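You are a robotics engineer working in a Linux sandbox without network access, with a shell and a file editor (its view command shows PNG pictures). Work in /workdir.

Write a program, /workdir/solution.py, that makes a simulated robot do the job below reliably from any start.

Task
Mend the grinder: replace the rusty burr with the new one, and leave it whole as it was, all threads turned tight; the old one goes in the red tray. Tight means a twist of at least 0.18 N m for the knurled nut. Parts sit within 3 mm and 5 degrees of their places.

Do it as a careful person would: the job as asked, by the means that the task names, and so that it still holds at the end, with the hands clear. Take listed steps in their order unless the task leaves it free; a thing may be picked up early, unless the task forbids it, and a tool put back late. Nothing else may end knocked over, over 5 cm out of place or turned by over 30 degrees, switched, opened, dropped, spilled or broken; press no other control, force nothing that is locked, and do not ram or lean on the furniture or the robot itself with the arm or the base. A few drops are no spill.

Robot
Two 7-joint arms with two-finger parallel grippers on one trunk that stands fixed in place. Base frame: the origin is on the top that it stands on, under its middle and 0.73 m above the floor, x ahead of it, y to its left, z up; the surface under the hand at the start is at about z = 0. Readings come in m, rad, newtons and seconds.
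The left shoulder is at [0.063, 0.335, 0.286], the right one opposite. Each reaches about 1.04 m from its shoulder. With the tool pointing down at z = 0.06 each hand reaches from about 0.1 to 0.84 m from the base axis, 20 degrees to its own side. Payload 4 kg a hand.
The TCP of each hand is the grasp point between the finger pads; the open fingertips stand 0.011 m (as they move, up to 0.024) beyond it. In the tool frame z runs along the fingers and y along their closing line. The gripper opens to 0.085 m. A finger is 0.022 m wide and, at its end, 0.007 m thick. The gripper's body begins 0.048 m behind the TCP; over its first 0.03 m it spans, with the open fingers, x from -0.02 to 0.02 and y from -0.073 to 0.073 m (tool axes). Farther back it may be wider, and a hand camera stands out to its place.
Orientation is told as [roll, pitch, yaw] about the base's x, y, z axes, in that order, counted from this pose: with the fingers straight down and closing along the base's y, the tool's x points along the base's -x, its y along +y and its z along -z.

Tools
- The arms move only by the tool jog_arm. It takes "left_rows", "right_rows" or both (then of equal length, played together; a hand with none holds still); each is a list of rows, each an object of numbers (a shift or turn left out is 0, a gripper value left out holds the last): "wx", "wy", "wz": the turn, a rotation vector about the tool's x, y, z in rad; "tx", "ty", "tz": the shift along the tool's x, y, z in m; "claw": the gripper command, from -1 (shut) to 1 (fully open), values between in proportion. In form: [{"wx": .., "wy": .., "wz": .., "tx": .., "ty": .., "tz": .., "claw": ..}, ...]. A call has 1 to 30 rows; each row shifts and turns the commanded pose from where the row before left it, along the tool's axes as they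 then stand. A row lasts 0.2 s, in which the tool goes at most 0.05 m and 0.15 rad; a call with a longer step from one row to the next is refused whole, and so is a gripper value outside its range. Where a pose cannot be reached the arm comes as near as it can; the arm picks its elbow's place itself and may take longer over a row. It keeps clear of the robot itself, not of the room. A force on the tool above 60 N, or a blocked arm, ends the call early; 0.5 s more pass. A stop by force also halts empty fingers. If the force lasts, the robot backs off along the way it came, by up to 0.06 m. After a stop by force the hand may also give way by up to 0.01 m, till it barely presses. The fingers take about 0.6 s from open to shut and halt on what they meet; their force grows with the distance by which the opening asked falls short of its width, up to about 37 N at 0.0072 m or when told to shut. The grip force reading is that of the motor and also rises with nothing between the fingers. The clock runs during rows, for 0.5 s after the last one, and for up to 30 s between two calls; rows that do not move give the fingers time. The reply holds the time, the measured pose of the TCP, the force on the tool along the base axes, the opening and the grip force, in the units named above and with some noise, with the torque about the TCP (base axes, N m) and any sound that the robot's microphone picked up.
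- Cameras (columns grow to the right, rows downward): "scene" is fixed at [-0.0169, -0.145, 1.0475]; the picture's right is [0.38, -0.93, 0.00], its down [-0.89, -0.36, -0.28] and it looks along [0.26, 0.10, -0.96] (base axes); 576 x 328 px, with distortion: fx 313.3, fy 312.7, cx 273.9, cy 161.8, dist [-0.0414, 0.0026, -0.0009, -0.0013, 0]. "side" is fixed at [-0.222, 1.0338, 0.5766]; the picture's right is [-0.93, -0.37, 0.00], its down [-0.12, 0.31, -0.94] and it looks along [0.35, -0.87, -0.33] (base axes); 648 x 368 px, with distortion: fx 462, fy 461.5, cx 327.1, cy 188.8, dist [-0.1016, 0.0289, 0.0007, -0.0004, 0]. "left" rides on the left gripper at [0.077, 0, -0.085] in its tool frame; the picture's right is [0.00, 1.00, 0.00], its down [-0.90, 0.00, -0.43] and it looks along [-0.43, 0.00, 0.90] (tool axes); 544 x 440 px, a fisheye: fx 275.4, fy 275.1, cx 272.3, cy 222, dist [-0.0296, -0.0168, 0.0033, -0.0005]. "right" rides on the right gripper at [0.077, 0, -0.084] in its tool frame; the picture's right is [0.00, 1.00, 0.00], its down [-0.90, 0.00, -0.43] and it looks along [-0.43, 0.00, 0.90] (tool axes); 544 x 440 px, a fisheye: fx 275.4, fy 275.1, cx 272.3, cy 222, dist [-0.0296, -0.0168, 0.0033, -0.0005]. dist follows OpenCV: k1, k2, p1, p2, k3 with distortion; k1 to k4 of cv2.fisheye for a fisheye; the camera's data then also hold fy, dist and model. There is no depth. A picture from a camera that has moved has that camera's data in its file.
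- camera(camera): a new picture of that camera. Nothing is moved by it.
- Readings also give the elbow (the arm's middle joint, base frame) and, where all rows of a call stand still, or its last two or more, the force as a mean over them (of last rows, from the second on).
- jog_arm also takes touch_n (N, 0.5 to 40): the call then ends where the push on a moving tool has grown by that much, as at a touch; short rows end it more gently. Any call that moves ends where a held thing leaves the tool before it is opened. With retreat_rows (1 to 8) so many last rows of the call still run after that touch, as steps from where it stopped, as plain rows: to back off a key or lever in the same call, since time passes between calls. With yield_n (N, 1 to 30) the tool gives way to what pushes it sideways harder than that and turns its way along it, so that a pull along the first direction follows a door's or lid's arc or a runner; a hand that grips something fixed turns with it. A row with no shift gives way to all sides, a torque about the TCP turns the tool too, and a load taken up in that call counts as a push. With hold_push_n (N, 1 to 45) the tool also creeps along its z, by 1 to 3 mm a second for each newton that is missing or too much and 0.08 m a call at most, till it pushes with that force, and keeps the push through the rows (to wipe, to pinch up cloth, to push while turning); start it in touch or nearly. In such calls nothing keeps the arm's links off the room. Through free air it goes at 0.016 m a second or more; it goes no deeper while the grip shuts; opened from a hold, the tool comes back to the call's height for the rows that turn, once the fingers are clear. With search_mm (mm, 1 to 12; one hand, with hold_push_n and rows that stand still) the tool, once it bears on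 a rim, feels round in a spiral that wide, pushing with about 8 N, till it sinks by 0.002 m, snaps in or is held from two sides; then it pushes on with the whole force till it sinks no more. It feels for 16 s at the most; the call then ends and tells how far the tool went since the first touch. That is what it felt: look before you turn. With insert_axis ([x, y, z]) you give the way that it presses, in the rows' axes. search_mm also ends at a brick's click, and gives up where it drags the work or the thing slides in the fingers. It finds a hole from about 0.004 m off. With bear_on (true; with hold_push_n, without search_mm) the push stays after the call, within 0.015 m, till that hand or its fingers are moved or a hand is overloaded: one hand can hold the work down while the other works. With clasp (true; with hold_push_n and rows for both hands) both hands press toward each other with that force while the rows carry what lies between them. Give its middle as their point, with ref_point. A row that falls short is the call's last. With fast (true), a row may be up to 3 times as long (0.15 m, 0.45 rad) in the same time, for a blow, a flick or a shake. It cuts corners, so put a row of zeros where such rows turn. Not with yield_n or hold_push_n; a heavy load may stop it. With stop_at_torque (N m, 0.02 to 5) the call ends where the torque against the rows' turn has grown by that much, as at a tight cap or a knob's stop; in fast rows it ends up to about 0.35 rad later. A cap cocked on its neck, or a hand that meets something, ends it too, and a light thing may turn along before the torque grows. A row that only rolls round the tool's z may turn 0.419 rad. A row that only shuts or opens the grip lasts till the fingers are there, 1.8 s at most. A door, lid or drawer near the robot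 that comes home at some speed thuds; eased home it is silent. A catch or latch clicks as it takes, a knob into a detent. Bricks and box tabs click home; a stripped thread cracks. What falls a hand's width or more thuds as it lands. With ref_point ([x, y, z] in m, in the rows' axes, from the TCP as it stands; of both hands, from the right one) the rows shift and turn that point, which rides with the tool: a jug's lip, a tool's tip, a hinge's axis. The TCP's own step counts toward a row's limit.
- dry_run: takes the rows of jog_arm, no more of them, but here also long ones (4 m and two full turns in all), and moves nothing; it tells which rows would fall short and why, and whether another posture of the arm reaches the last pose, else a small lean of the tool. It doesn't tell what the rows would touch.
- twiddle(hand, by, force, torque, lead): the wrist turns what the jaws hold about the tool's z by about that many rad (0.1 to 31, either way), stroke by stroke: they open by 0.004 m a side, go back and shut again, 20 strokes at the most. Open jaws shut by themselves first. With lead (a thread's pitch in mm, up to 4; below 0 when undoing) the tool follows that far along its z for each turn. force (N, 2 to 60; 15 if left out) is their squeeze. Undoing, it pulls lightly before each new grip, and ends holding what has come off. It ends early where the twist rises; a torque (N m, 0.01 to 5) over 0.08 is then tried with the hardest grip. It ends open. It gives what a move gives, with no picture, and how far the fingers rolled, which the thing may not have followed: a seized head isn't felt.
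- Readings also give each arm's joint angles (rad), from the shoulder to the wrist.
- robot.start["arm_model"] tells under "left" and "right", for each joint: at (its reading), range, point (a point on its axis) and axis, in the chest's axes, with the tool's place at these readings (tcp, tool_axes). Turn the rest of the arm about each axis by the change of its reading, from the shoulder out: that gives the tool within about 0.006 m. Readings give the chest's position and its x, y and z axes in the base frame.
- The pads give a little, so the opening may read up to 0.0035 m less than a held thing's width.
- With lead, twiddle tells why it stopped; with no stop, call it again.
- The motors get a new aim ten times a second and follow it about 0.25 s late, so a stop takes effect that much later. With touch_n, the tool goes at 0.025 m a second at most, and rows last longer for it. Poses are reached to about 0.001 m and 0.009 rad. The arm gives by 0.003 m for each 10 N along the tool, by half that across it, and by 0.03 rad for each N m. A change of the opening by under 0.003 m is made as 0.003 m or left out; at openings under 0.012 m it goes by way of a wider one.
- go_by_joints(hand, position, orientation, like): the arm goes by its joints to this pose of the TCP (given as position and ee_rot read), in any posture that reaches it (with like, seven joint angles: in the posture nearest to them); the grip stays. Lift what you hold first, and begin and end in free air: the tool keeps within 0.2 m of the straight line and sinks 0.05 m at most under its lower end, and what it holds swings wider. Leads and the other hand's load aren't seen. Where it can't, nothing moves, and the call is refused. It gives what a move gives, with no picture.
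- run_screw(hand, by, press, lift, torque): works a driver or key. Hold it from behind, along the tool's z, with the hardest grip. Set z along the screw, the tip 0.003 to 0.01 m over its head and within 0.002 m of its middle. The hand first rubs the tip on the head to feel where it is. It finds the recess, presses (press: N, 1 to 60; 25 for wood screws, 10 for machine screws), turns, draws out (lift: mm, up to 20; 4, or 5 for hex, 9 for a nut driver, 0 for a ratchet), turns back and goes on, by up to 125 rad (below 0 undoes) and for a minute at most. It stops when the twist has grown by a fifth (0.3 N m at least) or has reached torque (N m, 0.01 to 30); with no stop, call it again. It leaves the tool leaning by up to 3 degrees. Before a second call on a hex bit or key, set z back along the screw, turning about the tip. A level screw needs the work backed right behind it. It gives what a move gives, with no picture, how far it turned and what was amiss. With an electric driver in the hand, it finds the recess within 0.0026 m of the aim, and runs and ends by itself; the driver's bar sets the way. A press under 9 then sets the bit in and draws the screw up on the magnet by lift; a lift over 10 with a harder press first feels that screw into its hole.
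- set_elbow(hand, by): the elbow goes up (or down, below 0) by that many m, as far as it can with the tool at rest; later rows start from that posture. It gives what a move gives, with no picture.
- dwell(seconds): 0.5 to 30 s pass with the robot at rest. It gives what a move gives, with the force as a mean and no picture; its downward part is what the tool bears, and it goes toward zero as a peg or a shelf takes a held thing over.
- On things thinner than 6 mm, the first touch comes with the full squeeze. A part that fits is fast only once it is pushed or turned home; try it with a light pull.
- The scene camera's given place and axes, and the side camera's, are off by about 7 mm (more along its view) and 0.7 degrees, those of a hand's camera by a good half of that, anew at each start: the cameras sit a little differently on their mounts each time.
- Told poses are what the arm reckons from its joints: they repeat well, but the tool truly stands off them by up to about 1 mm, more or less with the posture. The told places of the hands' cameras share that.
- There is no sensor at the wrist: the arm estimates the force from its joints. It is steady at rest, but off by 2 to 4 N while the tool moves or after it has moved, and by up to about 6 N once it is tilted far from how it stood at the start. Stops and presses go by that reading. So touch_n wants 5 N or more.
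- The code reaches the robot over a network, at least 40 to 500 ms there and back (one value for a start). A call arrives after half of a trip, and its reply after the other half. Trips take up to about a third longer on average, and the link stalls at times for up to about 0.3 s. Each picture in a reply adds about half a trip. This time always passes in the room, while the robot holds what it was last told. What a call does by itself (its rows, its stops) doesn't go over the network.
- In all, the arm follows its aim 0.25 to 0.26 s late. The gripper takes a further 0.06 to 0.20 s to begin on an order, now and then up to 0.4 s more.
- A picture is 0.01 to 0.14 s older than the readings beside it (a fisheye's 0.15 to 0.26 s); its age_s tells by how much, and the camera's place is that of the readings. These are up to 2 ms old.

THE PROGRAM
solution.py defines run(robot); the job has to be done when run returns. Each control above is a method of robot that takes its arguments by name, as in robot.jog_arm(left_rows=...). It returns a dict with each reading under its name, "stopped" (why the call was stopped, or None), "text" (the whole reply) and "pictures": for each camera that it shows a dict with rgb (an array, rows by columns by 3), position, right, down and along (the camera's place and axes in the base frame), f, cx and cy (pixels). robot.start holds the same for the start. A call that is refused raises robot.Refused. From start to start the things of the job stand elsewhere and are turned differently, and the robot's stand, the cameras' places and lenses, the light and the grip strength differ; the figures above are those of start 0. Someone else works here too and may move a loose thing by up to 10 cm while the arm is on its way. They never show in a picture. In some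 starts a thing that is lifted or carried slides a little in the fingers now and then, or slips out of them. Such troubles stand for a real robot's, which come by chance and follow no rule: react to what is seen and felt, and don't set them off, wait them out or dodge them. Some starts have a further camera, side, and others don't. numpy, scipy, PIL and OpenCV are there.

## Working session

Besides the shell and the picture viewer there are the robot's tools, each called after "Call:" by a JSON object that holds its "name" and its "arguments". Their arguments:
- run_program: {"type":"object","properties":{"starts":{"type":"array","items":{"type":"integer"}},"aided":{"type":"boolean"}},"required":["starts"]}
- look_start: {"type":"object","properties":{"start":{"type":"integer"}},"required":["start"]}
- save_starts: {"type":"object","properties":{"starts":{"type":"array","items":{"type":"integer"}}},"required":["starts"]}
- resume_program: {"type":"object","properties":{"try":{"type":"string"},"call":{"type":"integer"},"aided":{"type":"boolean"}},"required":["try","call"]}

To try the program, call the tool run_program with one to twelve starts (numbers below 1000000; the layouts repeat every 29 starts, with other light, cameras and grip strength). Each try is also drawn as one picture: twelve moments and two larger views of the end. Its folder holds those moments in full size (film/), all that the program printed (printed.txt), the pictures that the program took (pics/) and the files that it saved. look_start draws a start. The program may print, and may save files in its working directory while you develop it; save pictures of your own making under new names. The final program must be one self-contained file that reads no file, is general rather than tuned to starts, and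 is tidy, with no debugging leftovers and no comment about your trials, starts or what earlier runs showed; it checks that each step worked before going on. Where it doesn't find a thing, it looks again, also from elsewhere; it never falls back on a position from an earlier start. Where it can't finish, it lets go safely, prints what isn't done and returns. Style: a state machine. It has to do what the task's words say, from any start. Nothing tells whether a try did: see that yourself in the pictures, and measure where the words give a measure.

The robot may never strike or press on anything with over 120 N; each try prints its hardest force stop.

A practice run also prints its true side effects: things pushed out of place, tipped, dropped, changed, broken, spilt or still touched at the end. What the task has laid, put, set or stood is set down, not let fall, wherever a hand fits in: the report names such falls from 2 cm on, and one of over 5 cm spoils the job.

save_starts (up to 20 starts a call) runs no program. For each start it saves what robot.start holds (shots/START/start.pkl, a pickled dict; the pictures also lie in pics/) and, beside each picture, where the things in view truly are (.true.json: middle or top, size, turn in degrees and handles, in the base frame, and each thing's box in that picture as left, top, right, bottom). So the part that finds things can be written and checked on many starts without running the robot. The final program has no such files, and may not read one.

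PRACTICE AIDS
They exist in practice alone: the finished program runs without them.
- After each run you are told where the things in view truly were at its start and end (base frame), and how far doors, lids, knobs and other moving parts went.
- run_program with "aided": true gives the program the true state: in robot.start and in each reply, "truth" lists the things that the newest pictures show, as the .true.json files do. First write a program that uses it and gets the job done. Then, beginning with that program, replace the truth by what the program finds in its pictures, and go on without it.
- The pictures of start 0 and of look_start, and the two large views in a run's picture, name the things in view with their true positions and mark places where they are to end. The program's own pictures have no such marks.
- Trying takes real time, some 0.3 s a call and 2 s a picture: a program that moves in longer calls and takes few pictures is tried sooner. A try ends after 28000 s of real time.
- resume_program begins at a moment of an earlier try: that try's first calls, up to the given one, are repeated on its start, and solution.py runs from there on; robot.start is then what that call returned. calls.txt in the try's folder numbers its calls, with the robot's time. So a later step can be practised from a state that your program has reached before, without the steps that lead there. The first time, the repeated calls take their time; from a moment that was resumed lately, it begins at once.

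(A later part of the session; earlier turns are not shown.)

```bash
cd /workdir && sed -n 140,200p runs/011_start1/printed.txt | cut -c1-230
```

```text
  #102 196s 3  [322.2,93.8,174.5] [-0.4,41.7,-80.3] F[-0.1,2.3,0.9] Tz0.04 g75.3 q[0.2,0.6,-0.7,1.8]
  #103 198s 3  [322.7,94.8,135.1] [0.0,42.1,-80.0] F[-1.0,2.2,2.5] Tz-0.07 g75.3 q[0.1,0.7,-0.8,2.0]
  #104 200s 1  [322.7,94.8,135.2] [0.1,42.1,-80.0] F[-0.7,1.8,2.9] Tz0.0 g52.9 q[0.1,0.7,-0.8,2.0]
  #105 201s 5  [322.5,95.4,155.3] [0.2,42.1,-79.8] F[-0.8,2.9,-2.0] Tz0.0 g52.9 q[0.1,0.6,-0.7,1.9]
  #106 203s 5  [322.5,94.5,246.9] [0.1,42.0,-79.9] F[-0.1,1.1,-1.4] Tz-0.07 g52.9 q[0.2,0.4,-0.6,1.6]
== put_aside held=hopper top=ring burr call 106
   .free_place [210.0, -80.0, 0.0] 125
  #107 206s 7  [212.4,-83.7,245.9] [0.1,41.9,-55.3] F[0.9,3.1,-1.6] Tz0.14 g52.9 q[-0.3,0.2,-0.6,2.2]
  #108 208s 6  [212.2,-84.3,66.7] [0.2,42.2,-54.9] F[1.1,1.7,-0.5] Tz0.18 g52.9 q[-0.2,0.8,-0.6,2.6]
  #109 v014 brass hopper[0.209,-0.079,0.028] y99.0 t0;
   .find r0.0262 [213.3, -79.6, 19.3] su0.22 x0.989
   .gauge [0.0, 0.0, 0.0]
  #110 209s 4 {touch_n: 7} [212.4,-84.1,64.4] [0.2,42.3,-54.8] F[0.1,1.2,0.6] Tz0.02 g52.9 q[-0.2,0.8,-0.6,2.6] TOUCH
  #111 210s dwel {seconds: 0.5} [212.5,-84.0,64.4] [0.1,42.3,-54.9] F[-0.1,1.4,0.7] Tz0.03 g52.9 q[-0.2,0.8,-0.6,2.6]
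  #112 211s 3 {touch_n: 7} [212.6,-84.0,64.3] [0.3,42.2,-54.8] F[0.4,1.7,0.3] Tz0.06 g52.9 q[-0.2,0.8,-0.6,2.6] TOUCH
  #113 212s dwel {seconds: 0.5} [212.6,-84.1,64.3] [0.2,42.2,-54.8] F[0.4,1.8,0.2] Tz0.07 g52.9 q[-0.2,0.8,-0.6,2.6]
  #114 214s 3 {touch_n: 7} [212.6,-84.1,64.3] [0.2,42.2,-54.8] F[0.2,1.7,0.2] Tz0.04 g52.9 q[-0.2,0.8,-0.6,2.6] TOUCH
  #115 215s dwel {seconds: 0.5} [212.6,-84.1,64.3] [0.2,42.2,-54.8] F[0.0,1.8,0.0] Tz0.05 g52.9 q[-0.2,0.8,-0.6,2.6]
  #116 216s 3 {touch_n: 7} [212.8,-84.1,64.3] [0.3,42.2,-54.8] F[0.3,1.6,0.0] Tz0.09 g52.9 q[-0.2,0.8,-0.6,2.6] TOUCH
  #117 217s dwel {seconds: 0.5} [212.7,-84.1,64.3] [0.3,42.2,-54.8] F[0.4,1.7,0.1] Tz0.09 g52.9 q[-0.2,0.8,-0.6,2.6]
put_aside: the hopper meets something on its way down
== recover held=hopper top=ring burr call 117
  #118 221s 19  [213.6,-84.8,246.7] [0.2,42.1,-54.8] F[-1.1,2.6,-3.1] Tz0.07 g52.9 q[-0.3,0.2,-0.6,2.2]
== put_aside held=hopper top=ring burr call 118
   .free_place [210.0, -80.0, 0.0] 125
  #119 224s 6  [211.9,-83.8,66.3] [-0.2,42.0,-54.9] F[0.0,1.9,-0.4] Tz-0.04 g52.9 q[-0.2,0.8,-0.6,2.6]
  #120 225s 2  [213.0,-84.2,67.2] [-0.2,41.9,-55.0] F[0.4,2.0,-0.8] Tz0.06 g52.9 q[-0.2,0.8,-0.6,2.6]
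  #121 v015
   .find r0.0262 [214.0, -79.7, 19.3] su0.25 x0.985
   .gauge [0.0, 0.0, 0.0]
  #122 227s 4 {touch_n: 7} [212.5,-84.1,64.3] [-0.1,42.0,-54.9] F[0.8,1.9,0.8] Tz0.13 g52.9 q[-0.2,0.8,-0.6,2.6] TOUCH
  #123 228s dwel {seconds: 0.5} [213.1,-84.5,64.3] [-0.2,42.0,-54.9] F[-0.1,1.8,0.8] Tz0.11 g52.9 q[-0.2,0.8,-0.6,2.6]
  #124 229s 3 {touch_n: 7} [213.4,-84.7,64.2] [0.0,42.0,-54.9] F[0.2,0.7,0.8] Tz0.04 g52.9 q[-0.2,0.8,-0.6,2.6] TOUCH
  #125 230s dwel {seconds: 0.5} [213.2,-84.8,64.2] [-0.1,42.0,-54.9] F[0.4,0.9,0.4] Tz0.05 g52.9 q[-0.2,0.8,-0.6,2.6]
  #126 231s 3 {touch_n: 7} [213.0,-85.0,64.2] [-0.1,42.0,-54.9] F[-0.6,1.2,0.4] Tz-0.01 g52.9 q[-0.2,0.8,-0.6,2.6] TOUCH
  #127 232s dwel {seconds: 0.5} [213.1,-85.0,64.2] [-0.1,42.0,-54.9] F[-1.0,1.4,0.3] Tz-0.01 g52.9 q[-0.2,0.8,-0.6,2.6]
  #128 233s 3 {touch_n: 7} [213.5,-85.0,64.1] [-0.1,42.0,-54.9] F[-0.7,1.6,0.5] Tz-0.11 g52.9 q[-0.2,0.8,-0.6,2.6] TOUCH
  #129 234s dwel {seconds: 0.5} [213.3,-85.0,64.1] [-0.1,42.0,-54.9] F[-0.6,1.7,0.1] Tz-0.12 g52.9 q[-0.2,0.8,-0.6,2.6]
put_aside: the hopper meets something on its way down
== recover held=hopper top=ring burr call 129
  #130 236s 19  [212.9,-84.6,121.1] [0.1,42.3,-54.8] F[-0.2,3.7,-0.5] Tz0.11 g0.0 q[-0.2,0.6,-0.7,2.5] STOP:stopped in row 7 (right hand): the held thing left the tool; the commanded pose is now the measured one
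  #131 238s dwel {seconds: 0.5} [212.8,-84.5,121.2] [0.1,42.4,-54.8] F[-0.1,3.6,-0.5] Tz0.15 g0.0 q[-0.2,0.6,-0.7,2.5]
recover: the part left the fingers
== recover held=hopper top=ring burr call 131
  #132 239s 1  [212.9,-84.5,121.2] [0.1,42.4,-54.8] F[-0.1,3.6,-0.5] Tz0.15 g75.3 q[-0.2,0.6,-0.7,2.5]
  #133 240s 3  [213.2,-84.8,226.7] [0.2,42.1,-54.9] F[0.0,3.3,-1.0] Tz0.03 g75.3 q[-0.3,0.3,-0.7,2.3]
  #134 242s 3  [212.5,-84.7,300.0] [0.1,42.2,-54.9] F[0.4,3.5,-0.7] Tz0.1 g75.3 q[-0.4,0.1,-0.7,2.2]
  #135 246s go_b {hand: right,position: [0.32,-0.04,0.34],orientation: [0.0,0.0,-1.2],like: [0.85,0.2,0.0,1.6,0.0,1.3,1.0]} [320.2,-40.0,339.8] [-0.2,0.1,-68.8] F[-0.7,-1.1,-1.5] Tz-0.11 g75.3 q[0.8,0.2,-0.1,1.1]
  #136 248s 7  [322.0,100.0,226.8] [0.3,41.9,-79.9] F[-0.2,2.1,0.7] Tz0.07 g60.5 q[0.3,0.4,-0.4,1.8]
  #137 249s 2  [321.5,99.3,215.1] [0.3,41.9,-79.9] F[-0.9,2.2,1.4] Tz0.07 g59.9 q[0.3,0.4,-0.4,1.8]
  #138 v016 brass hopper[0.203,-0.083,0.025] y96.0 t0;
   .find r0.055 [321.6, 100.0, 0.0] su0.94 x1.000
  #139 250s 1  [321.2,99.3,227.3] [0.4,41.9,-79.9] F[-0.5,2.4,-1.1] Tz0.04 g60.5 q[0.3,0.4,-0.4,1.8]
  #140 252s 7  [217.0,-89.5,227.5] [0.1,42.4,-54.8] F[0.4,4.0,-0.9] Tz0.09 g75.3 q[-0.1,0.2,-0.4,2.3]
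  #141 254s 5  [215.1,-89.8,86.5] [-0.4,42.0,-55.0] F[0.0,2.5,0.1] Tz0.0 g75.3 q[-0.1,0.7,-0.4,2.7]
  #142 v017
   .find r0.0262 [203.7, -83.6, 0.0] su1.00 x1.014
  #143 255s 2  [207.7,-87.2,87.9] [-0.2,41.9,-50.2] F[1.2,1.3,-0.5] Tz0.05 g75.3 q[-0.0,0.7,-0.4,2.7]
  #144 v018
   .find r0.0262 [203.5, -83.5, 0.0] su0.90 x1.011
== take_off held=None top=ring burr call 144
```

```bash
cd /workdir && sed -n 96,145p runs/011_start10/printed.txt | cut -c1-230
```

```text
  #75 152s 13  [264.1,-3.4,203.3] [-0.3,0.1,87.0] F[0.6,1.3,-1.2] Tz0.19 g36.4 q[2.0,0.8,1.6,-1.8]
  #76 153s 1  [264.4,-3.3,203.4] [0.0,0.1,87.1] F[2.6,0.4,-1.3] Tz0.22 g26.8 q[1.9,0.8,1.6,-1.8]
  #77 158s 14  [264.1,-3.7,204.6] [0.0,0.1,31.0] F[4.1,0.3,-0.5] Tz0.03 g26.8 q[0.2,1.0,-1.7,1.7]
  #78 158s 1  [264.0,-3.7,206.2] [0.1,0.2,30.9] F[2.3,0.8,-0.4] Tz0.1 g26.8 q[0.2,1.0,-1.7,1.7]
  #79 159s 1  [264.3,-3.8,204.2] [0.0,0.2,30.9] F[2.5,-0.1,-1.0] Tz0.12 g26.8 q[0.2,1.0,-1.7,1.7]
  #80 160s 1  [264.1,-3.6,204.3] [0.0,0.2,30.9] F[2.3,0.5,0.4] Tz0.03 g36.0 q[0.2,1.0,-1.7,1.7]
  #81 165s 13  [263.3,-2.9,204.6] [0.1,-0.1,86.5] F[2.6,-0.3,-0.2] Tz0.25 g36.0 q[2.0,0.8,1.6,-1.8]
  #82 166s 1  [264.3,-2.6,204.8] [0.0,-0.2,86.6] F[5.4,-0.5,-1.1] Tz0.26 g25.6 q[2.0,0.8,1.6,-1.8]
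  #83 170s 14  [264.9,-3.3,206.2] [0.1,0.1,30.6] F[4.3,0.8,-2.0] Tz0.03 g25.6 q[0.2,1.0,-1.8,1.6]
  #84 171s 1  [264.8,-3.4,207.4] [-0.1,0.1,30.6] F[4.6,-0.1,-2.5] Tz0.06 g25.6 q[0.2,1.0,-1.8,1.6]
  #85 172s 1  [265.0,-3.3,205.7] [-0.1,0.0,30.6] F[5.7,-0.6,-0.6] Tz0.09 g25.6 q[0.2,1.0,-1.8,1.6]
  #86 173s 1  [263.8,-3.1,205.8] [-0.1,0.0,30.6] F[2.6,0.7,-0.5] Tz0.06 g36.0 q[0.2,1.0,-1.8,1.6]
  #87 178s 13  [264.0,-3.0,204.8] [0.0,0.2,87.0] F[0.6,0.3,-0.5] Tz0.05 g36.0 q[2.0,0.8,1.6,-1.8]
  #88 179s 1  [264.3,-3.1,205.7] [0.1,0.1,86.8] F[1.1,0.2,0.6] Tz0.14 g26.8 q[1.9,0.7,1.6,-1.8]
  #89 184s 14  [264.4,-3.6,207.1] [0.0,0.3,30.9] F[1.1,-1.2,-1.2] Tz0.23 g26.8 q[0.2,1.0,-1.7,1.7]
  #90 184s 1  [264.2,-3.1,208.4] [0.0,0.4,30.8] F[0.5,0.2,-1.3] Tz0.22 g26.8 q[0.2,1.0,-1.7,1.7]
  #91 185s 1  [264.5,-3.4,206.3] [-0.1,0.3,30.7] F[0.9,-0.3,-0.3] Tz0.16 g26.8 q[0.2,1.0,-1.7,1.7]
  #92 186s 1  [263.2,-3.4,206.4] [-0.1,0.3,30.7] F[0.4,0.5,0.0] Tz0.24 g36.0 q[0.2,1.0,-1.7,1.7]
  #93 190s 13  [264.3,-2.9,206.6] [0.1,0.0,86.8] F[1.1,0.2,-0.8] Tz0.08 g36.0 q[2.0,0.8,1.6,-1.8]
  #94 192s 1  [264.4,-2.9,206.6] [0.2,0.0,86.9] F[1.7,1.1,-0.2] Tz0.08 g26.4 q[1.9,0.8,1.6,-1.8]
  #95 196s 14  [264.5,-2.9,207.5] [-0.2,-0.2,30.5] F[3.0,-0.1,-1.1] Tz-0.12 g26.0 q[0.2,1.0,-1.7,1.6]
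  #96 197s 1  [264.1,-3.5,209.6] [-0.3,-0.2,30.5] F[4.0,-0.6,-2.7] Tz-0.1 g26.0 q[0.2,1.0,-1.7,1.6]
  #97 199s 6 {touch_n: 6} [263.6,-3.1,215.0] [-0.2,0.0,30.6] F[0.9,0.1,-2.0] Tz-0.06 g26.0 q[0.2,1.0,-1.7,1.6]
  #98 200s 4  [263.6,-3.3,245.3] [-0.2,0.0,30.6] F[0.1,-0.6,-1.9] Tz0.2 g26.0 q[0.2,1.0,-1.8,1.7]
== put_aside held=nut top=crank call 98
   .free_place [330.0, -140.0, 0.0] 95
  #99 203s 6  [263.3,-3.1,244.8] [-0.3,-0.1,-92.4] F[1.3,0.3,-1.1] Tz0.16 g26.0 q[0.9,0.3,-0.1,0.5]
  #100 205s 5  [330.2,-140.6,227.5] [0.0,-0.2,-85.3] F[0.0,1.2,-2.8] Tz0.14 g26.0 q[0.6,0.2,-0.0,1.0]
  #101 206s 6  [330.8,-139.1,47.5] [0.4,0.0,-84.8] F[0.5,1.5,-0.9] Tz0.1 g26.0 q[0.6,0.5,-0.0,1.0]
  #102 v009 grinder crank[0.264,0.034,0.168] y91.0 t4; knurled nut[0.33,-0.139,0.02] y-88.0 t1;
   .find r0.0128 [329.6, -132.9, 19.9] su0.72 x0.933
   .gauge [0.0, 0.0, 0.0]
  #103 208s 4 {touch_n: 7} [331.0,-138.7,35.4] [0.3,0.0,-84.8] F[-0.3,0.0,1.1] Tz0.02 g26.0 q[0.6,0.6,-0.0,1.0] TOUCH
  #104 209s dwel {seconds: 0.5} [331.0,-138.7,35.4] [0.3,0.0,-84.8] F[-0.2,-0.3,0.9] Tz0.02 g26.0 q[0.6,0.6,-0.0,1.0]
  #105 210s 1 {touch_n: 7} [330.9,-138.6,35.4] [0.4,-0.1,-84.8] F[-1.1,-0.5,5.6] Tz0.01 g26.0 q[0.6,0.6,-0.0,1.0]
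  #106 211s 12 {touch_n: 5} [331.0,-138.5,35.3] [0.3,0.0,-84.8] F[0.1,-0.2,0.9] Tz-0.05 g26.0 q[0.6,0.6,-0.0,1.0] TOUCH
  #107 212s dwel {seconds: 0.5} [331.0,-138.6,35.3] [0.3,0.0,-84.8] F[0.0,-0.3,0.7] Tz-0.05 g26.0 q[0.6,0.6,-0.0,1.0]
  #108 213s 1 {touch_n: 7} [331.0,-138.6,35.3] [0.4,0.0,-84.8] F[-0.7,-1.1,6.1] Tz-0.05 g26.0 q[0.6,0.6,-0.0,1.0]
  #109 214s 12 {touch_n: 5} [331.0,-138.6,35.3] [0.3,0.0,-84.8] F[0.0,-0.4,0.6] Tz-0.07 g26.0 q[0.6,0.6,-0.0,1.0] TOUCH
  #110 215s dwel {seconds: 0.5} [331.0,-138.6,35.3] [0.3,0.0,-84.8] F[0.0,-0.3,0.6] Tz-0.05 g26.0 q[0.6,0.6,-0.0,1.0]
  #111 216s 1 {touch_n: 7} [331.0,-138.6,35.3] [0.3,0.0,-84.8] F[-0.6,-1.2,5.9] Tz-0.04 g26.0 q[0.6,0.6,-0.0,1.0]
  #112 217s 12 {touch_n: 5} [331.0,-138.6,35.3] [0.3,0.0,-84.8] F[0.2,0.3,0.1] Tz-0.05 g26.0 q[0.6,0.6,-0.0,1.0] TOUCH
  #113 218s dwel {seconds: 0.5} [331.0,-138.6,35.3] [0.3,0.0,-84.8] F[0.4,0.5,0.0] Tz-0.06 g26.0 q[0.6,0.6,-0.0,1.0]
put_aside: the nut meets something on its way down
== recover held=nut top=crank call 113
  #114 223s 20  [330.0,-139.9,227.8] [0.4,0.0,-84.8] F[1.2,0.0,-2.5] Tz-0.02 g26.0 q[0.6,0.1,-0.1,1.0]
== put_aside held=nut top=crank call 114
   .free_place [330.0, -140.0, 0.0] 95
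  #115 225s 6  [329.4,-139.8,47.1] [-0.1,0.2,-84.9] F[0.3,-0.1,-1.7] Tz0.11 g26.0 q[0.6,0.5,-0.0,1.0]
  #116 v010
```

```bash
cd /workdir && f(){ sed -n $2p runs/011_start$1/printed.txt | grep -v "dwel" | sed -E 's/ Tz[-0-9.]+//; s/ q\[[^]]*\]//; s/; the commanded pose is now the measured one//' | cut -c1-200; }; f 11 146,215
```

```text
  #108 201s 3  [326.1,-9.5,174.6] [0.4,42.0,-79.8] F[0.6,4.4,1.6] g75.7
  #109 203s 4  [326.2,-10.4,135.3] [-0.2,41.7,-80.2] F[2.7,4.8,0.0] g75.7
  #110 204s 2  [326.7,-9.9,134.1] [-0.2,41.7,-80.2] F[2.0,4.5,0.4] g75.7
  #111 205s 2  [326.5,-9.5,134.5] [0.3,42.1,-79.8] F[1.2,3.7,1.0] g75.7
  #112 207s 1  [326.6,-9.4,134.5] [0.3,42.1,-79.8] F[0.9,3.8,1.2] g52.4
  #113 208s 5  [326.1,-10.1,154.9] [0.3,42.1,-79.8] F[3.1,3.5,-2.9] g52.4
  #114 210s 5  [327.1,-10.1,246.5] [-0.1,42.2,-79.7] F[2.5,2.7,-0.1] g52.4
== put_aside held=hopper top=ring burr call 114
   .free_place [195.0, -65.0, 0.0] 130
  #115 212s 5  [198.2,-68.7,246.3] [0.3,42.0,-49.9] F[3.0,2.8,1.5] g0.0 STOP:heard: thud | stopped in row 5 (right hand): the held thing left the tool
put_aside: the part left the fingers
== recover held=hopper top=ring burr call 116
  #117 215s 1  [198.3,-68.5,246.2] [0.3,42.0,-49.9] F[3.3,3.2,1.7] g75.1
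  #118 216s 2  [198.3,-68.6,300.2] [0.5,41.7,-50.0] F[2.0,4.8,2.1] g75.1
  #119 220s go_b {hand: right,position: [0.32,-0.04,0.34],orientation: [0.0,0.0,-1.2],like: [0.85,0.2,0.0,1.6,0.0,1.3,1.0]} [320.3,-40.0,340.4] [0.1,0.1,-68.7] F[-0.2,3.9,0.4] g75.1
  #120 222s 7  [325.1,-5.6,226.3] [0.0,41.9,-80.2] F[0.4,2.7,3.2] g60.1
  #121 224s 2  [324.9,-4.2,215.2] [-0.1,41.9,-79.8] F[1.4,1.3,2.8] g60.1
  #122 v014 brass hopper[0.021,-0.104,0.025] y-1.0 t180;
   .find r0.055 [325.4, -4.5, 0.0] su0.97 x1.007
  #123 225s 1  [324.3,-4.2,227.5] [-0.1,41.8,-79.8] F[3.0,2.9,-0.7] g60.1
  #124 226s 5  [202.0,-72.3,226.6] [0.2,42.1,-49.9] F[2.4,3.4,1.3] g75.1
  #125 228s 5  [201.6,-73.2,86.9] [0.1,42.3,-50.0] F[2.8,3.5,0.9] g75.1
  #126 v015
   .find r0.0262 [191.1, -176.2, 0.0] su0.23 x0.938
  #127 230s 4  [201.5,-72.0,227.5] [0.1,42.1,-50.0] F[2.0,3.2,0.0] g75.1
  #128 232s 5  [200.2,-139.6,300.3] [0.3,42.0,-79.6] F[2.2,2.6,-0.3] g80.0
  #129 v016
  #130 234s 7  [340.2,5.3,225.6] [-0.3,41.9,-100.3] F[2.5,2.3,1.4] g75.1
  #131 237s 5  [338.5,7.3,88.2] [-0.8,42.1,-100.4] F[-1.4,3.1,4.9] g76.0
  #132 238s 2  [338.6,7.3,88.4] [-0.2,42.0,-100.1] F[-3.2,3.5,4.2] g76.0
  #133 239s 2  [338.8,7.3,88.3] [-0.3,42.1,-100.1] F[-4.2,4.8,6.1] g76.4
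  #134 240s 2  [339.0,7.3,88.3] [-0.1,42.1,-100.1] F[-6.5,6.2,6.7] g76.8
  #135 241s 2  [338.9,7.1,88.1] [-0.2,42.3,-100.2] F[-6.9,8.2,8.0] g76.8
  #136 v017
   .find r0.0262 [317.3, 0.8, 0.0] su0.24 x0.999
  #137 243s 4  [343.3,4.2,225.3] [1.0,41.7,-99.8] F[1.3,2.5,-0.2] g75.1
  #138 245s 6  [280.6,-100.5,299.3] [-0.1,41.9,-65.0] F[0.7,3.1,1.5] g80.0
  #139 v018 ring burr[0.324,-0.004,0.082] y91.0 t0;
  #140 247s 5  [328.1,-1.7,227.3] [-0.1,42.2,-84.7] F[0.2,0.4,1.7] g75.1
  #141 249s 5  [329.1,-3.7,87.4] [0.3,41.8,-84.8] F[1.3,5.0,1.1] g75.1
  #142 v019
   .find r0.0262 [301.1, -19.2, 0.0] su0.69 x0.985
  #143 251s 4  [329.9,-4.0,227.4] [0.4,41.7,-84.7] F[2.1,0.5,2.2] g75.1
  #144 254s 11  [380.1,-49.1,299.4] [0.0,42.1,-10.2] F[1.7,3.6,2.5] g80.0
  #145 v020
  #146 257s 10  [314.9,-10.0,227.3] [-0.1,41.8,-80.3] F[3.2,4.1,2.1] g75.1
  #147 259s 5  [315.7,-8.7,88.5] [0.5,42.2,-79.3] F[2.6,5.1,7.9] g75.1
  #148 v021
   .find r0.0262 [328.8, -2.8, 0.0] su0.40 x0.999
  #149 261s 4  [315.9,-8.2,226.2] [0.1,42.0,-79.8] F[3.1,2.9,-0.1] g75.1
  #150 263s 6  [239.7,119.3,300.5] [0.0,42.3,-94.7] F[2.8,1.7,0.7] g80.0
  #151 v022
  #152 266s 6  [335.1,-26.1,226.4] [-0.2,41.8,-90.4] F[1.3,3.1,-0.1] g75.1
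  #153 267s 5  [334.9,-24.2,87.4] [0.0,42.2,-89.9] F[2.0,2.7,0.3] g75.1
  #154 v023
   .find r0.0262 [321.0, 4.2, 0.0] su0.44 x1.031
  #155 270s 4  [334.8,-23.5,227.8] [0.2,42.1,-89.9] F[3.4,2.0,2.1] g75.1
  #156 272s 9  [321.2,-299.3,300.0] [-0.1,42.0,-30.0] F[1.8,5.4,1.9] g80.0
  #157 v024
  #158 275s 10  [326.3,27.4,227.3] [-0.4,42.3,-65.0] F[3.3,3.7,0.4] g75.1
  #159 277s 5  [329.2,27.7,139.4] [0.7,41.9,-64.7] F[1.0,2.5,3.5] g75.1 STOP:stops so far: 1,the hardest at 73 N | stopped in row 5 (right hand): the force on the tool passed its limit at 73 N (the re
recover: stopped in row 5 (right hand): the force on the tool passed its limit at 73 N (the readings are from after the stop)
== recover held=None top=ring burr call 159
  #160 278s 1  [329.1,27.8,139.5] [0.7,42.2,-64.6] F[1.2,3.2,2.5] g75.1 >>stops so far: 1,the hardest at 73 N
  #161 279s 3  [329.0,27.1,227.0] [0.9,42.1,-64.6] F[3.0,2.7,1.4] g75.1 >>stops so far: 1,the hardest at 73 N
  #162 280s 3  [329.0,27.1,299.6] [0.9,42.1,-64.6] F[0.6,4.4,0.6] g75.1 >>stops so far: 1,the hardest at 73 N
  #163 284s go_b {hand: right,position: [0.32,-0.04,0.34],orientation: [0.0,0.0,-1.2],like: [0.85,0.2,0.0,1.6,0.0,1.3,1.0]} [320.1,-39.9,340.1] [0.1,0.1,-68.8] F[1.2,4.2,0.5] g75.1 >>stops so far: 1,t
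== take_off held=None top=ring burr call 163
  #164 286s 7  [324.8,-4.6,226.3] [-0.1,42.1,-80.0] F[2.6,2.2,2.9] g67.2 >>stops so far: 1,the hardest at 73 N
```

```bash
cd /workdir && f(){ sed -n $2p runs/011_start$1/printed.txt | grep -v "dwel" | sed -E 's/ Tz[-0-9.]+//; s/; the commanded pose is now the measured one//' | cut -c1-200; }; f 6 262,304; echo ......; f 3 318,329
```

```text
  #193 v027 ring burr[0.088,-0.126,0.012] y125.0 t0;
   .find r0.022 [89.4, -126.5, 0.0] su1.00 x0.981
  #194 307s 4  [155.2,-151.2,227.0] [0.1,41.6,-30.4] F[-2.3,-2.5,0.0] g67.2 q[-0.3,0.3,-0.7,2.5]
  #195 310s 8  [95.0,-124.1,227.4] [-0.2,42.4,20.3] F[-2.1,-1.1,1.1] g67.2 q[0.2,0.5,-0.9,2.4]
  #196 311s 5  [95.6,-123.8,88.2] [0.4,42.1,20.1] F[-1.9,-1.4,1.4] g67.2 q[0.4,0.8,-0.7,2.4]
  #197 v028
   .find r0.022 [89.3, -126.1, 0.0] su0.95 x0.985
  #198 313s 3  [95.7,-123.5,53.9] [0.0,41.5,19.8] F[-2.5,-2.3,2.9] g67.2 q[0.4,0.9,-0.7,2.4]
  #199 314s 5 {touch_n: 12} [95.5,-123.7,32.9] [0.0,41.6,19.8] F[-1.9,-2.5,3.0] g67.2 q[0.4,0.9,-0.6,2.4]
  #200 316s 1  [95.7,-123.4,32.7] [0.0,41.5,19.8] F[-2.1,-2.2,3.2] g45.1 q[0.4,0.9,-0.6,2.4]
  #201 v029
   .find r0.022 [89.3, -126.1, 0.2] su0.88 x0.981
   .gauge [0.7, 0.5, 0.7]
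  #202 317s 3  [95.6,-123.9,62.8] [-0.3,41.8,19.7] F[-1.9,-0.4,2.3] g25.2 q[0.4,0.9,-0.7,2.4] STOP:stopped in row 3 (right hand): the held thing left the tool
pick_up: the part left the fingers
== recover held=ring burr top=new burr call 203
  #204 320s 1  [95.6,-123.9,62.7] [-0.3,41.8,19.7] F[-1.9,-0.3,2.3] g67.2 q[0.4,0.9,-0.7,2.4]
  #205 321s 5  [94.8,-124.2,227.1] [-0.1,41.5,19.7] F[-1.8,-1.1,0.3] g67.2 q[0.2,0.5,-0.9,2.4]
  #206 322s 3  [95.8,-123.5,299.9] [-0.2,41.6,19.7] F[-2.1,-0.4,1.4] g67.2 q[0.1,0.4,-1.0,2.4]
  #207 327s go_b {hand: right,position: [0.32,-0.04,0.34],orientation: [0.0,0.0,-1.2],like: [0.85,0.2,0.0,1.6,0.0,1.3,1.0]} [320.1,-40.2,340.2] [0.0,-0.2,-68.5] F[-0.2,2.0,0.2] g67.2 q[0.8,0.2,-0.1,1.
  #208 329s 7  [280.0,5.1,227.3] [0.2,42.2,-70.0] F[0.2,-2.0,-0.4] g60.1 q[0.2,0.3,-0.3,2.1]
  #209 330s 2  [278.6,4.3,214.5] [-0.4,42.0,-70.5] F[0.2,-2.5,-0.1] g60.1 q[0.2,0.3,-0.3,2.1]
  #210 v030 ring burr[0.088,-0.126,0.012] y123.0 t0;
   .find r0.055 [279.8, 4.0, 0.0] su0.97 x0.995
  #211 331s 1  [279.3,3.3,227.4] [-0.3,41.9,-70.4] F[-0.6,-1.5,-1.6] g60.1 q[0.2,0.3,-0.3,2.1]
  #212 333s 8  [102.0,-125.2,226.8] [0.5,42.1,-14.5] F[-1.0,-0.8,0.4] g67.2 q[0.2,0.2,-0.4,2.6]
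  #213 335s 5  [101.6,-126.8,88.0] [0.0,42.0,-14.8] F[-4.0,-1.7,0.9] g67.2 q[0.3,0.7,-0.4,2.8]
  #214 v031
   .find r0.022 [89.4, -125.9, 0.0] su1.00 x0.985
== pick_up held=None top=new burr call 214
  #215 336s 2  [95.9,-127.6,88.9] [0.0,41.8,-15.3] F[-2.2,-1.2,0.8] g67.2 q[0.3,0.6,-0.4,2.8]
  #216 v032
   .find r0.022 [89.1, -126.1, 0.0] su1.00 x0.982
  #217 338s 4  [95.3,-126.6,227.2] [0.1,41.5,-15.3] F[-1.6,-0.4,-0.5] g67.2 q[0.2,0.2,-0.4,2.5]
  #218 340s 10  [89.4,-125.9,226.5] [-0.3,0.0,-69.8] F[1.9,-0.4,-1.2] g67.2 q[0.0,-0.3,-1.0,1.0]
  #219 344s 10  [89.4,-123.8,82.1] [-0.4,-0.3,-70.3] F[0.2,0.5,-1.8] g67.2 q[-0.8,-0.9,-1.5,2.0] >>right hand out of reach,approached as far as the arm can: row 8 (row 8: joint 4 at its end (1 is at t
  #220 344s 2  [89.6,-124.1,78.8] [-0.4,-0.3,-70.3] F[-0.4,-0.1,-0.9] g67.2 q[-0.8,-0.9,-1.5,2.0] >>right hand out of reach,approached as far as the arm can: row 1 (row 1: joint 4 at its end (1 is at 
  #221 345s 2  [90.0,-122.6,74.0] [-0.4,-0.6,-70.0] F[-0.5,-0.2,0.0] g67.2 q[-0.8,-0.9,-1.5,2.0] >>right hand out of reach,approached as far as the arm can: row 1 (row 1: joint 4 at its end (1 is at t
  #222 346s 2  [90.1,-121.4,71.1] [-0.4,-0.6,-70.0] F[-0.5,0.2,0.3] g67.2 q[-0.8,-0.9,-1.5,2.0] >>right hand out of reach,approached as far as the arm can: row 1 (row 1: joint 4 at its end (1 is at th
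  #223 347s 2  [90.3,-121.4,68.9] [-0.8,-0.8,-70.0] F[0.0,-0.1,-0.4] g67.2 q[-0.8,-1.0,-1.5,2.0] >>right hand out of reach,approached as far as the arm can: row 1 (row 1: joint 4 at its end (1 is at t
pick_up: the arm does not get to its pose
== recover held=None top=new burr call 223
......
   .find r0.0262 [296.8, -53.5, 0.0] su0.62 x0.975
  #236 342s 4  [322.4,-26.5,227.4] [0.0,42.0,-85.1] F[-0.9,0.0,-3.4] g75.1 q[-0.5,0.5,-1.2,1.6]
  #237 344s 6  [200.6,-139.8,299.0] [0.6,42.1,-79.8] F[-0.8,-0.5,-2.9] g80.3 q[-1.7,0.5,-2.1,1.5]
  #238 v039
  #239 347s 6  [335.9,-20.5,226.5] [-0.6,41.9,-95.2] F[-0.4,-1.8,-2.4] g75.1 q[-0.6,0.5,-1.2,1.4]
  #240 348s 5  [334.1,-19.9,91.8] [-1.2,42.5,-95.5] F[-3.0,-0.4,12.0] g76.8 q[-0.3,0.9,-1.0,1.5]
  #241 349s 2  [334.5,-19.7,91.6] [-1.2,42.0,-95.6] F[-4.5,2.0,20.2] g77.2 q[-0.3,0.9,-1.0,1.5]
  #242 350s 2  [334.8,-19.9,91.7] [-1.1,42.4,-95.6] F[-6.5,3.1,26.7] g77.6 q[-0.3,0.9,-1.0,1.5]
  #243 351s 2  [334.9,-19.7,91.7] [-0.9,42.3,-95.4] F[-7.5,4.2,33.8] g78.4 q[-0.3,0.9,-1.0,1.5]
  #244 353s 2  [335.5,-19.5,91.3] [-1.2,42.2,-95.7] F[-9.0,5.5,41.0] g78.8 q[-0.3,0.9,-1.0,1.5]
pick_up: the arm does not get to its pose
== recover held=None top=ring burr call 244
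```

```bash
cd /workdir && f(){ sed -n $2p runs/011_start$1/printed.txt | grep -v "dwel" | sed -E 's/ Tz[-0-9.]+//; s/ q\[[^]]*\]//; s/; the commanded pose is now the measured one//' | cut -c1-170; }; f 6 322,372; echo ...;  f 6 575,612
```

```text
  #236 367s 5  [96.2,-124.7,231.7] [-0.4,41.8,19.5] F[0.3,-0.1,0.6] g44.7
  #237 370s 13  [280.9,-1.0,231.2] [-0.5,42.1,-70.2] F[-0.8,-0.4,-0.7] g44.7
  #238 v035 ring burr[0.279,0.006,0.208] y33.0 t3;
   .find r0.022 [279.3, 4.3, 198.4] su0.96 x0.959
   .gauge [-0.7, 0.7, -0.7]
  #239 372s 7  [281.0,-1.1,111.9] [0.3,41.8,-70.0] F[-0.1,-0.4,-2.8] g44.7
  #240 373s 2  [281.2,-1.0,112.0] [0.0,42.3,-69.7] F[-0.6,-1.1,-2.9] g44.7
  #241 374s 2  [280.8,-0.9,112.9] [0.3,41.8,-70.0] F[-1.1,-0.7,-3.3] g44.7
  #242 v036 ring burr[0.279,0.006,0.09] y33.0 t2;
   .find r0.022 [279.8, 4.3, 80.3] su0.90 x0.963
   .gauge [-0.7, 0.4, -0.6]
  #243 377s 14 {touch_n: 5} [280.9,-1.5,106.1] [0.3,41.8,-70.0] F[-0.7,-0.6,-1.2] g44.7 TOUCH
  #245 379s 1  [281.0,-1.4,109.7] [0.3,41.8,-70.0] F[-0.6,-1.0,-3.7] g44.7
  #246 380s 2  [280.9,-1.5,112.9] [-0.1,42.3,-69.8] F[0.5,-0.7,-2.8] g44.7
  #247 381s 2  [281.1,-1.0,113.4] [0.1,41.9,-70.1] F[0.3,-0.7,-3.3] g44.7
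  #248 382s 2  [280.9,-0.9,112.1] [0.1,41.9,-70.1] F[0.5,-0.9,-3.0] g44.7
  #249 383s 2  [280.4,-1.6,112.5] [-0.1,42.4,-69.7] F[0.1,-0.3,-3.1] g44.7
  #250 384s 2  [281.7,-1.6,113.2] [0.1,41.9,-70.1] F[0.0,-1.0,-3.6] g44.7
  #251 v037
   .find r0.022 [280.4, 3.8, 80.3] su0.92 x0.961
   .gauge [-0.7, 0.5, -0.6]
  #252 386s 14 {touch_n: 5} [281.8,-1.8,106.1] [0.1,41.9,-70.1] F[-0.1,-2.2,0.6] g44.7 TOUCH
  #254 388s 1  [281.6,-2.1,110.1] [0.2,41.9,-70.0] F[-1.1,-1.6,-2.2] g44.7
  #255 389s 2  [282.3,-1.1,112.8] [-0.6,41.7,-70.0] F[-1.5,-0.6,-2.3] g44.7
  #256 390s 2  [282.1,-1.2,112.3] [0.0,41.9,-70.2] F[-0.8,-0.2,-2.1] g44.7
  #257 v038
   .find r0.022 [280.8, 4.2, 79.6] su0.92 x0.961
   .gauge [-0.7, 0.5, -0.6]
  #258 393s 14 {touch_n: 5} [281.6,-1.3,106.1] [0.0,41.8,-70.2] F[-1.5,-0.9,-0.3] g44.7 TOUCH
  #260 395s 1  [281.2,-1.5,110.0] [0.1,41.8,-70.1] F[-1.2,-0.3,-2.0] g44.7
  #261 396s 2  [282.2,-0.5,112.3] [-0.2,42.3,-70.3] F[-1.0,-0.4,-2.9] g44.7
  #262 397s 2  [282.1,-0.5,112.3] [-0.2,42.3,-70.3] F[-1.2,-0.3,-2.7] g44.7
  #263 398s 2  [280.5,-0.4,112.9] [0.0,41.8,-69.6] F[-1.0,-0.2,-3.5] g44.7
  #264 399s 2  [281.4,-0.3,112.7] [0.0,41.8,-70.2] F[-1.2,-1.3,-2.8] g44.7
  #265 v039
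   .find r0.022 [280.3, 5.0, 80.4] su0.93 x0.962
   .gauge [-0.6, 0.5, -0.6]
  #266 401s 14 {touch_n: 5} [281.2,-1.2,107.1] [0.0,41.7,-70.1] F[-1.1,-2.4,-2.9] g44.7 TOUCH
  #268 403s 1  [281.3,-0.5,112.2] [0.1,41.8,-70.0] F[-1.7,-1.7,-3.5] g44.7
  #269 404s 2  [281.4,-0.8,112.5] [-0.2,42.3,-70.3] F[-2.0,-1.6,-3.1] g44.7
  #270 405s 2  [280.1,-0.5,112.1] [0.1,41.7,-69.6] F[-1.7,-1.7,-3.2] g44.7
  #271 406s 2  [280.1,-0.8,112.7] [-0.1,42.2,-70.3] F[-1.6,-2.4,-2.7] g44.7
  #272 407s 2  [281.0,-0.4,112.4] [-0.3,42.1,-70.3] F[-2.4,-4.2,-2.5] g44.7
  #273 408s 2  [280.8,-0.5,113.0] [0.4,42.2,-69.4] F[-1.9,-3.4,-3.5] g44.7
  #274 v040
   .find r0.022 [279.6, 4.9, 80.3] su0.92 x0.962
   .gauge [-0.7, 0.4, -0.7]
...
   .find r0.055 [279.0, 4.5, 0.0] su0.99 x0.996
   .find r0.0262 [279.3, 4.5, 87.0] su0.96 x1.005
hopper is on, 0.3 mm off the axis
== pick_up held=None top=hopper call 425
  #426 580s 1  [279.2,4.4,227.3] [0.1,42.1,-69.9] F[0.6,-1.3,-1.4] g74.8
  #427 581s 5  [331.5,-131.4,227.3] [-0.3,42.1,-85.2] F[-2.1,-0.4,0.0] g74.8
  #428 583s 5  [332.2,-129.5,87.3] [0.0,41.9,-84.7] F[0.2,-1.8,-0.1] g74.8
  #429 v064
   .find r0.026 [331.4, -124.5, 0.0] su1.00 x1.003
  #430 584s 3  [331.8,-130.2,47.8] [0.0,41.9,-85.2] F[-1.3,-0.1,-2.5] g74.8
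  #431 586s 4 {touch_n: 12} [331.6,-130.5,29.1] [0.0,41.9,-85.2] F[0.3,0.1,-1.9] g74.8
  #432 587s 1  [331.8,-131.3,29.3] [-0.1,41.9,-85.3] F[0.3,0.2,-2.1] g51.7
  #433 v065
   .find r0.026 [332.1, -125.2, -0.2] su0.88 x0.994
   .gauge [0.3, 0.7, 0.2]
  #434 589s 3  [331.1,-130.6,59.7] [-0.2,41.9,-85.3] F[0.0,-1.5,-3.4] g51.7
== fit held=lid top=hopper call 434
  #435 590s 5  [330.9,-131.2,184.9] [0.1,41.4,-85.3] F[-0.6,0.2,-2.7] g0.0 STOP:stopped in row 4 (right hand): the held thing left the tool
fit: the part left the fingers
== recover held=lid top=hopper call 436
  #437 593s 1  [331.1,-131.1,184.9] [0.0,41.6,-85.3] F[-0.5,0.3,-2.3] g75.2
  #438 594s 2  [330.4,-131.2,227.0] [0.2,41.4,-85.3] F[0.2,-1.2,-2.1] g75.2
  #439 595s 3  [330.4,-131.5,299.6] [0.3,41.2,-85.3] F[0.7,-1.3,-0.5] g75.2
  #440 599s go_b {hand: right,position: [0.32,-0.04,0.34],orientation: [0.0,0.0,-1.2],like: [0.85,0.2,0.0,1.6,0.0,1.3,1.0]} [319.9,-39.9,340.2] [-0.3,0.0,-68.8] F[-0.1,0.
  #441 602s 7  [279.9,4.3,227.2] [0.4,41.9,-69.7] F[0.0,-2.2,-2.4] g60.5
  #442 602s 2  [278.8,3.7,214.2] [0.3,41.9,-69.7] F[0.1,-0.6,-0.7] g60.5
  #443 v066 hopper lid[0.333,-0.118,0.01] y83.0 t0;
   .find r0.055 [279.6, 4.4, 0.0] su0.96 x0.995
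  #444 604s 1  [279.2,3.9,227.9] [0.5,41.9,-69.6] F[-0.4,-1.5,-2.3] g60.5
  #445 605s 5  [331.2,-137.2,225.6] [-0.5,42.2,-85.3] F[0.3,-0.6,0.3] g75.2
  #446 607s 5  [331.6,-135.9,87.9] [-0.3,41.9,-85.4] F[-0.4,-0.7,-0.2] g75.2
  #447 v067
   .find r0.026 [332.9, -118.7, 0.0] su1.00 x1.000
  #448 608s 2  [333.5,-123.9,87.4] [0.1,42.1,-84.8] F[0.4,-0.4,-0.5] g75.2
  #449 v068
   .find r0.026 [333.2, -118.7, 0.0] su1.00 x1.001
== pick_up held=None top=hopper call 449
```

```bash
cd /workdir && f(){ sed -n $2p runs/011_start$1/printed.txt | grep -v "dwel" | sed -E 's/ Tz[-0-9.]+//; s/ q\[[^]]*\]//; s/; the commanded pose is now the measured one//' | cut -c1-170; }; f 11 668,690;  echo; grep -n -E "hopper|r0.0262" runs/011_start3/printed.txt | cut -c1-150 | head -24
```

```text
  #529 v108 rusty burr[0.206,-0.292,0.019] y128.0 t0;
  #530 732s 4  [214.0,-296.3,147.0] [0.0,41.9,-29.9] F[2.1,3.0,1.3] g14.8 >>stops so far: 1,the hardest at 73 N
== discard held=rusty burr top=None call 530
  #531 733s 3  [214.6,-297.0,246.4] [-0.1,42.0,-30.0] F[3.7,2.3,0.5] g14.8 >>stops so far: 1,the hardest at 73 N
  #532 734s 3  [283.2,-336.4,245.7] [0.2,42.2,-30.1] F[1.7,4.5,3.1] g14.8 >>stops so far: 1,the hardest at 73 N
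  #533 v109 rusty burr[0.275,-0.332,0.208] y127.0 t0;
  #534 736s 4  [212.2,-296.5,246.9] [0.0,42.0,-30.0] F[3.3,3.1,2.9] g0.0 STOP:heard: thud | stops so far: 1,the hardest at 73 N | stopped in row 4 (right hand): the held 
discard: the part left the fingers
== recover held=rusty burr top=None call 535
  #536 738s 1  [212.2,-296.6,246.8] [0.0,42.1,-30.0] F[3.3,3.1,2.9] g36.8 >>stops so far: 1,the hardest at 73 N
  #537 740s 2  [212.6,-296.6,300.4] [0.1,42.0,-30.0] F[0.3,2.8,-0.3] g36.8 >>stops so far: 1,the hardest at 73 N
  #538 745s go_b {hand: right,position: [0.32,-0.04,0.34],orientation: [0.0,0.0,-1.2],like: [0.85,0.2,0.0,1.6,0.0,1.3,1.0]} [320.4,-39.5,339.7] [0.1,0.1,-68.5] F[-0.4,3.2
  #539 748s 7  [324.5,-5.1,227.5] [-0.4,41.7,-80.6] F[4.1,2.5,2.0] g60.1 >>stops so far: 1,the hardest at 73 N
  #540 749s 2  [325.4,-4.1,214.1] [0.0,42.0,-79.8] F[3.2,2.8,3.4] g60.1 >>stops so far: 1,the hardest at 73 N
  #541 v110
   .find r0.055 [325.2, -4.4, 0.0] su1.00 x1.007
  #542 750s 1  [325.5,-4.0,227.9] [0.1,42.0,-79.8] F[4.4,0.9,-0.3] g60.1 >>stops so far: 1,the hardest at 73 N
  #543 752s 9  [215.7,-304.5,225.7] [0.4,42.1,-64.9] F[2.8,4.2,0.9] g36.8 >>stops so far: 1,the hardest at 73 N
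  #544 754s 5  [215.4,-304.4,94.2] [-0.1,42.2,-64.9] F[0.4,4.0,4.4] g36.8 >>stops so far: 1,the hardest at 73 N
  #545 v111 rusty burr[0.191,-0.299,0.016] y155.0 t110;
   .find r0.0041 [303.0, -365.2, 4.0] su0.54 x0.865
  #546 756s 4  [215.9,-303.6,227.3] [-0.2,41.9,-65.0] F[1.6,4.5,1.3] g36.8 >>stops so far: 1,the hardest at 73 N

126:== put_aside held=lid top=hopper call 93
130:  #96 v012 hopper lid[0.178,-0.095,0.028] y134.0 t0;
138:== take_off held=None top=hopper call 101
142:  #105 v013 hopper lid[0.179,-0.094,0.01] y134.0 t0;
152:== put_aside held=hopper top=ring burr call 113
156:  #116 v014 brass hopper[0.255,0.117,0.044] y74.0 t0;
157:   .find r0.0262 [252.9, 115.3, 19.2] su0.46 x0.998
168:  #125 v015 brass hopper[0.256,0.117,0.025] y73.0 t0;
291:   .find r0.0262 [253.7, 115.0, 0.0] su0.53 x0.996
298:   .find r0.0262 [253.8, 114.0, 0.0] su0.54 x1.000
306:   .find r0.0262 [275.3, -35.8, 0.0] su0.29 x1.023
311:   .find r0.0262 [390.5, -33.1, 0.0] su0.36 x0.955
318:   .find r0.0262 [296.8, -53.5, 0.0] su0.62 x0.975
338:   .find r0.0262 [254.5, 115.1, 0.0] su0.79 x1.028
343:   .find r0.0262 [252.9, 115.4, 0.2] su0.49 x0.999
346:== fit held=hopper top=ring burr call 256
349:  #259 v042 brass hopper[0.315,-0.027,0.223] y108.0 t0;
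350:   .find r0.0262 [314.3, -29.4, 198.0] su0.60 x1.016
353:  #261 v043 brass hopper[0.317,-0.027,0.123] y108.0 t0;
354:   .find r0.0262 [316.3, -29.6, 98.1] su0.56 x1.011
361:  #267 v044 brass hopper[0.317,-0.027,0.112] y108.0 t0;
363:   .find r0.0262 [318.0, -29.2, 87.0] su0.66 x0.981
364:hopper is on, 1.8 mm off the axis
365:== pick_up held=None top=hopper call 267
```

View /workdir/start0/pics/000_scene.png

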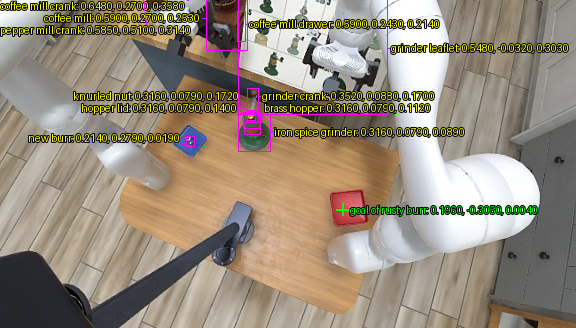

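```bash
cd /workdir && cat dev/mont.py; grep -n -B1 "r0.0262 \[253.7" runs/011_start3/printed.txt | cut -c1-80; python dev/mont.py /tmp/m.png 3 1 runs/011_start3/v014.png runs/011_start3/v036.png runs/011_start11/v108.png runs/011_start11/v111.png runs/011_start11/v016.png runs/011_start1/v014.png
```

```text
import sys,cv2,numpy as np
# mont.py out cols scale files...
out,cols,sc=sys.argv[1],int(sys.argv[2]),float(sys.argv[3])
ims=[]
for f in sys.argv[4:]:
    crop=None
    if '@' in f: f,crop=f.split('@')
    im=cv2.imread(f)
    if crop: a,b,c,d=map(int,crop.split(',')); im=im[b:d,a:c]
    im=cv2.resize(im,None,fx=sc,fy=sc,interpolation=cv2.INTER_CUBIC if sc>1 else cv2.INTER_AREA)
    cv2.putText(im,f.split('/')[-1][:-4],(4,14),0,0.5,(0,255,255),1)
    ims.append(im)
h=max(i.shape[0] for i in ims);w=max(i.shape[1] for i in ims)
W=np.zeros((h*((len(ims)+cols-1)//cols),w*cols,3),np.uint8)
for k,i in enumerate(ims): W[h*(k//cols):h*(k//cols)+i.shape[0],w*(k%cols):w*(k%cols)+i.shape[1]]=i
cv2.imwrite(out,W)
290-  #212 v031
291:   .find r0.0262 [253.7, 115.0, 0.0] su0.53 x0.996
```

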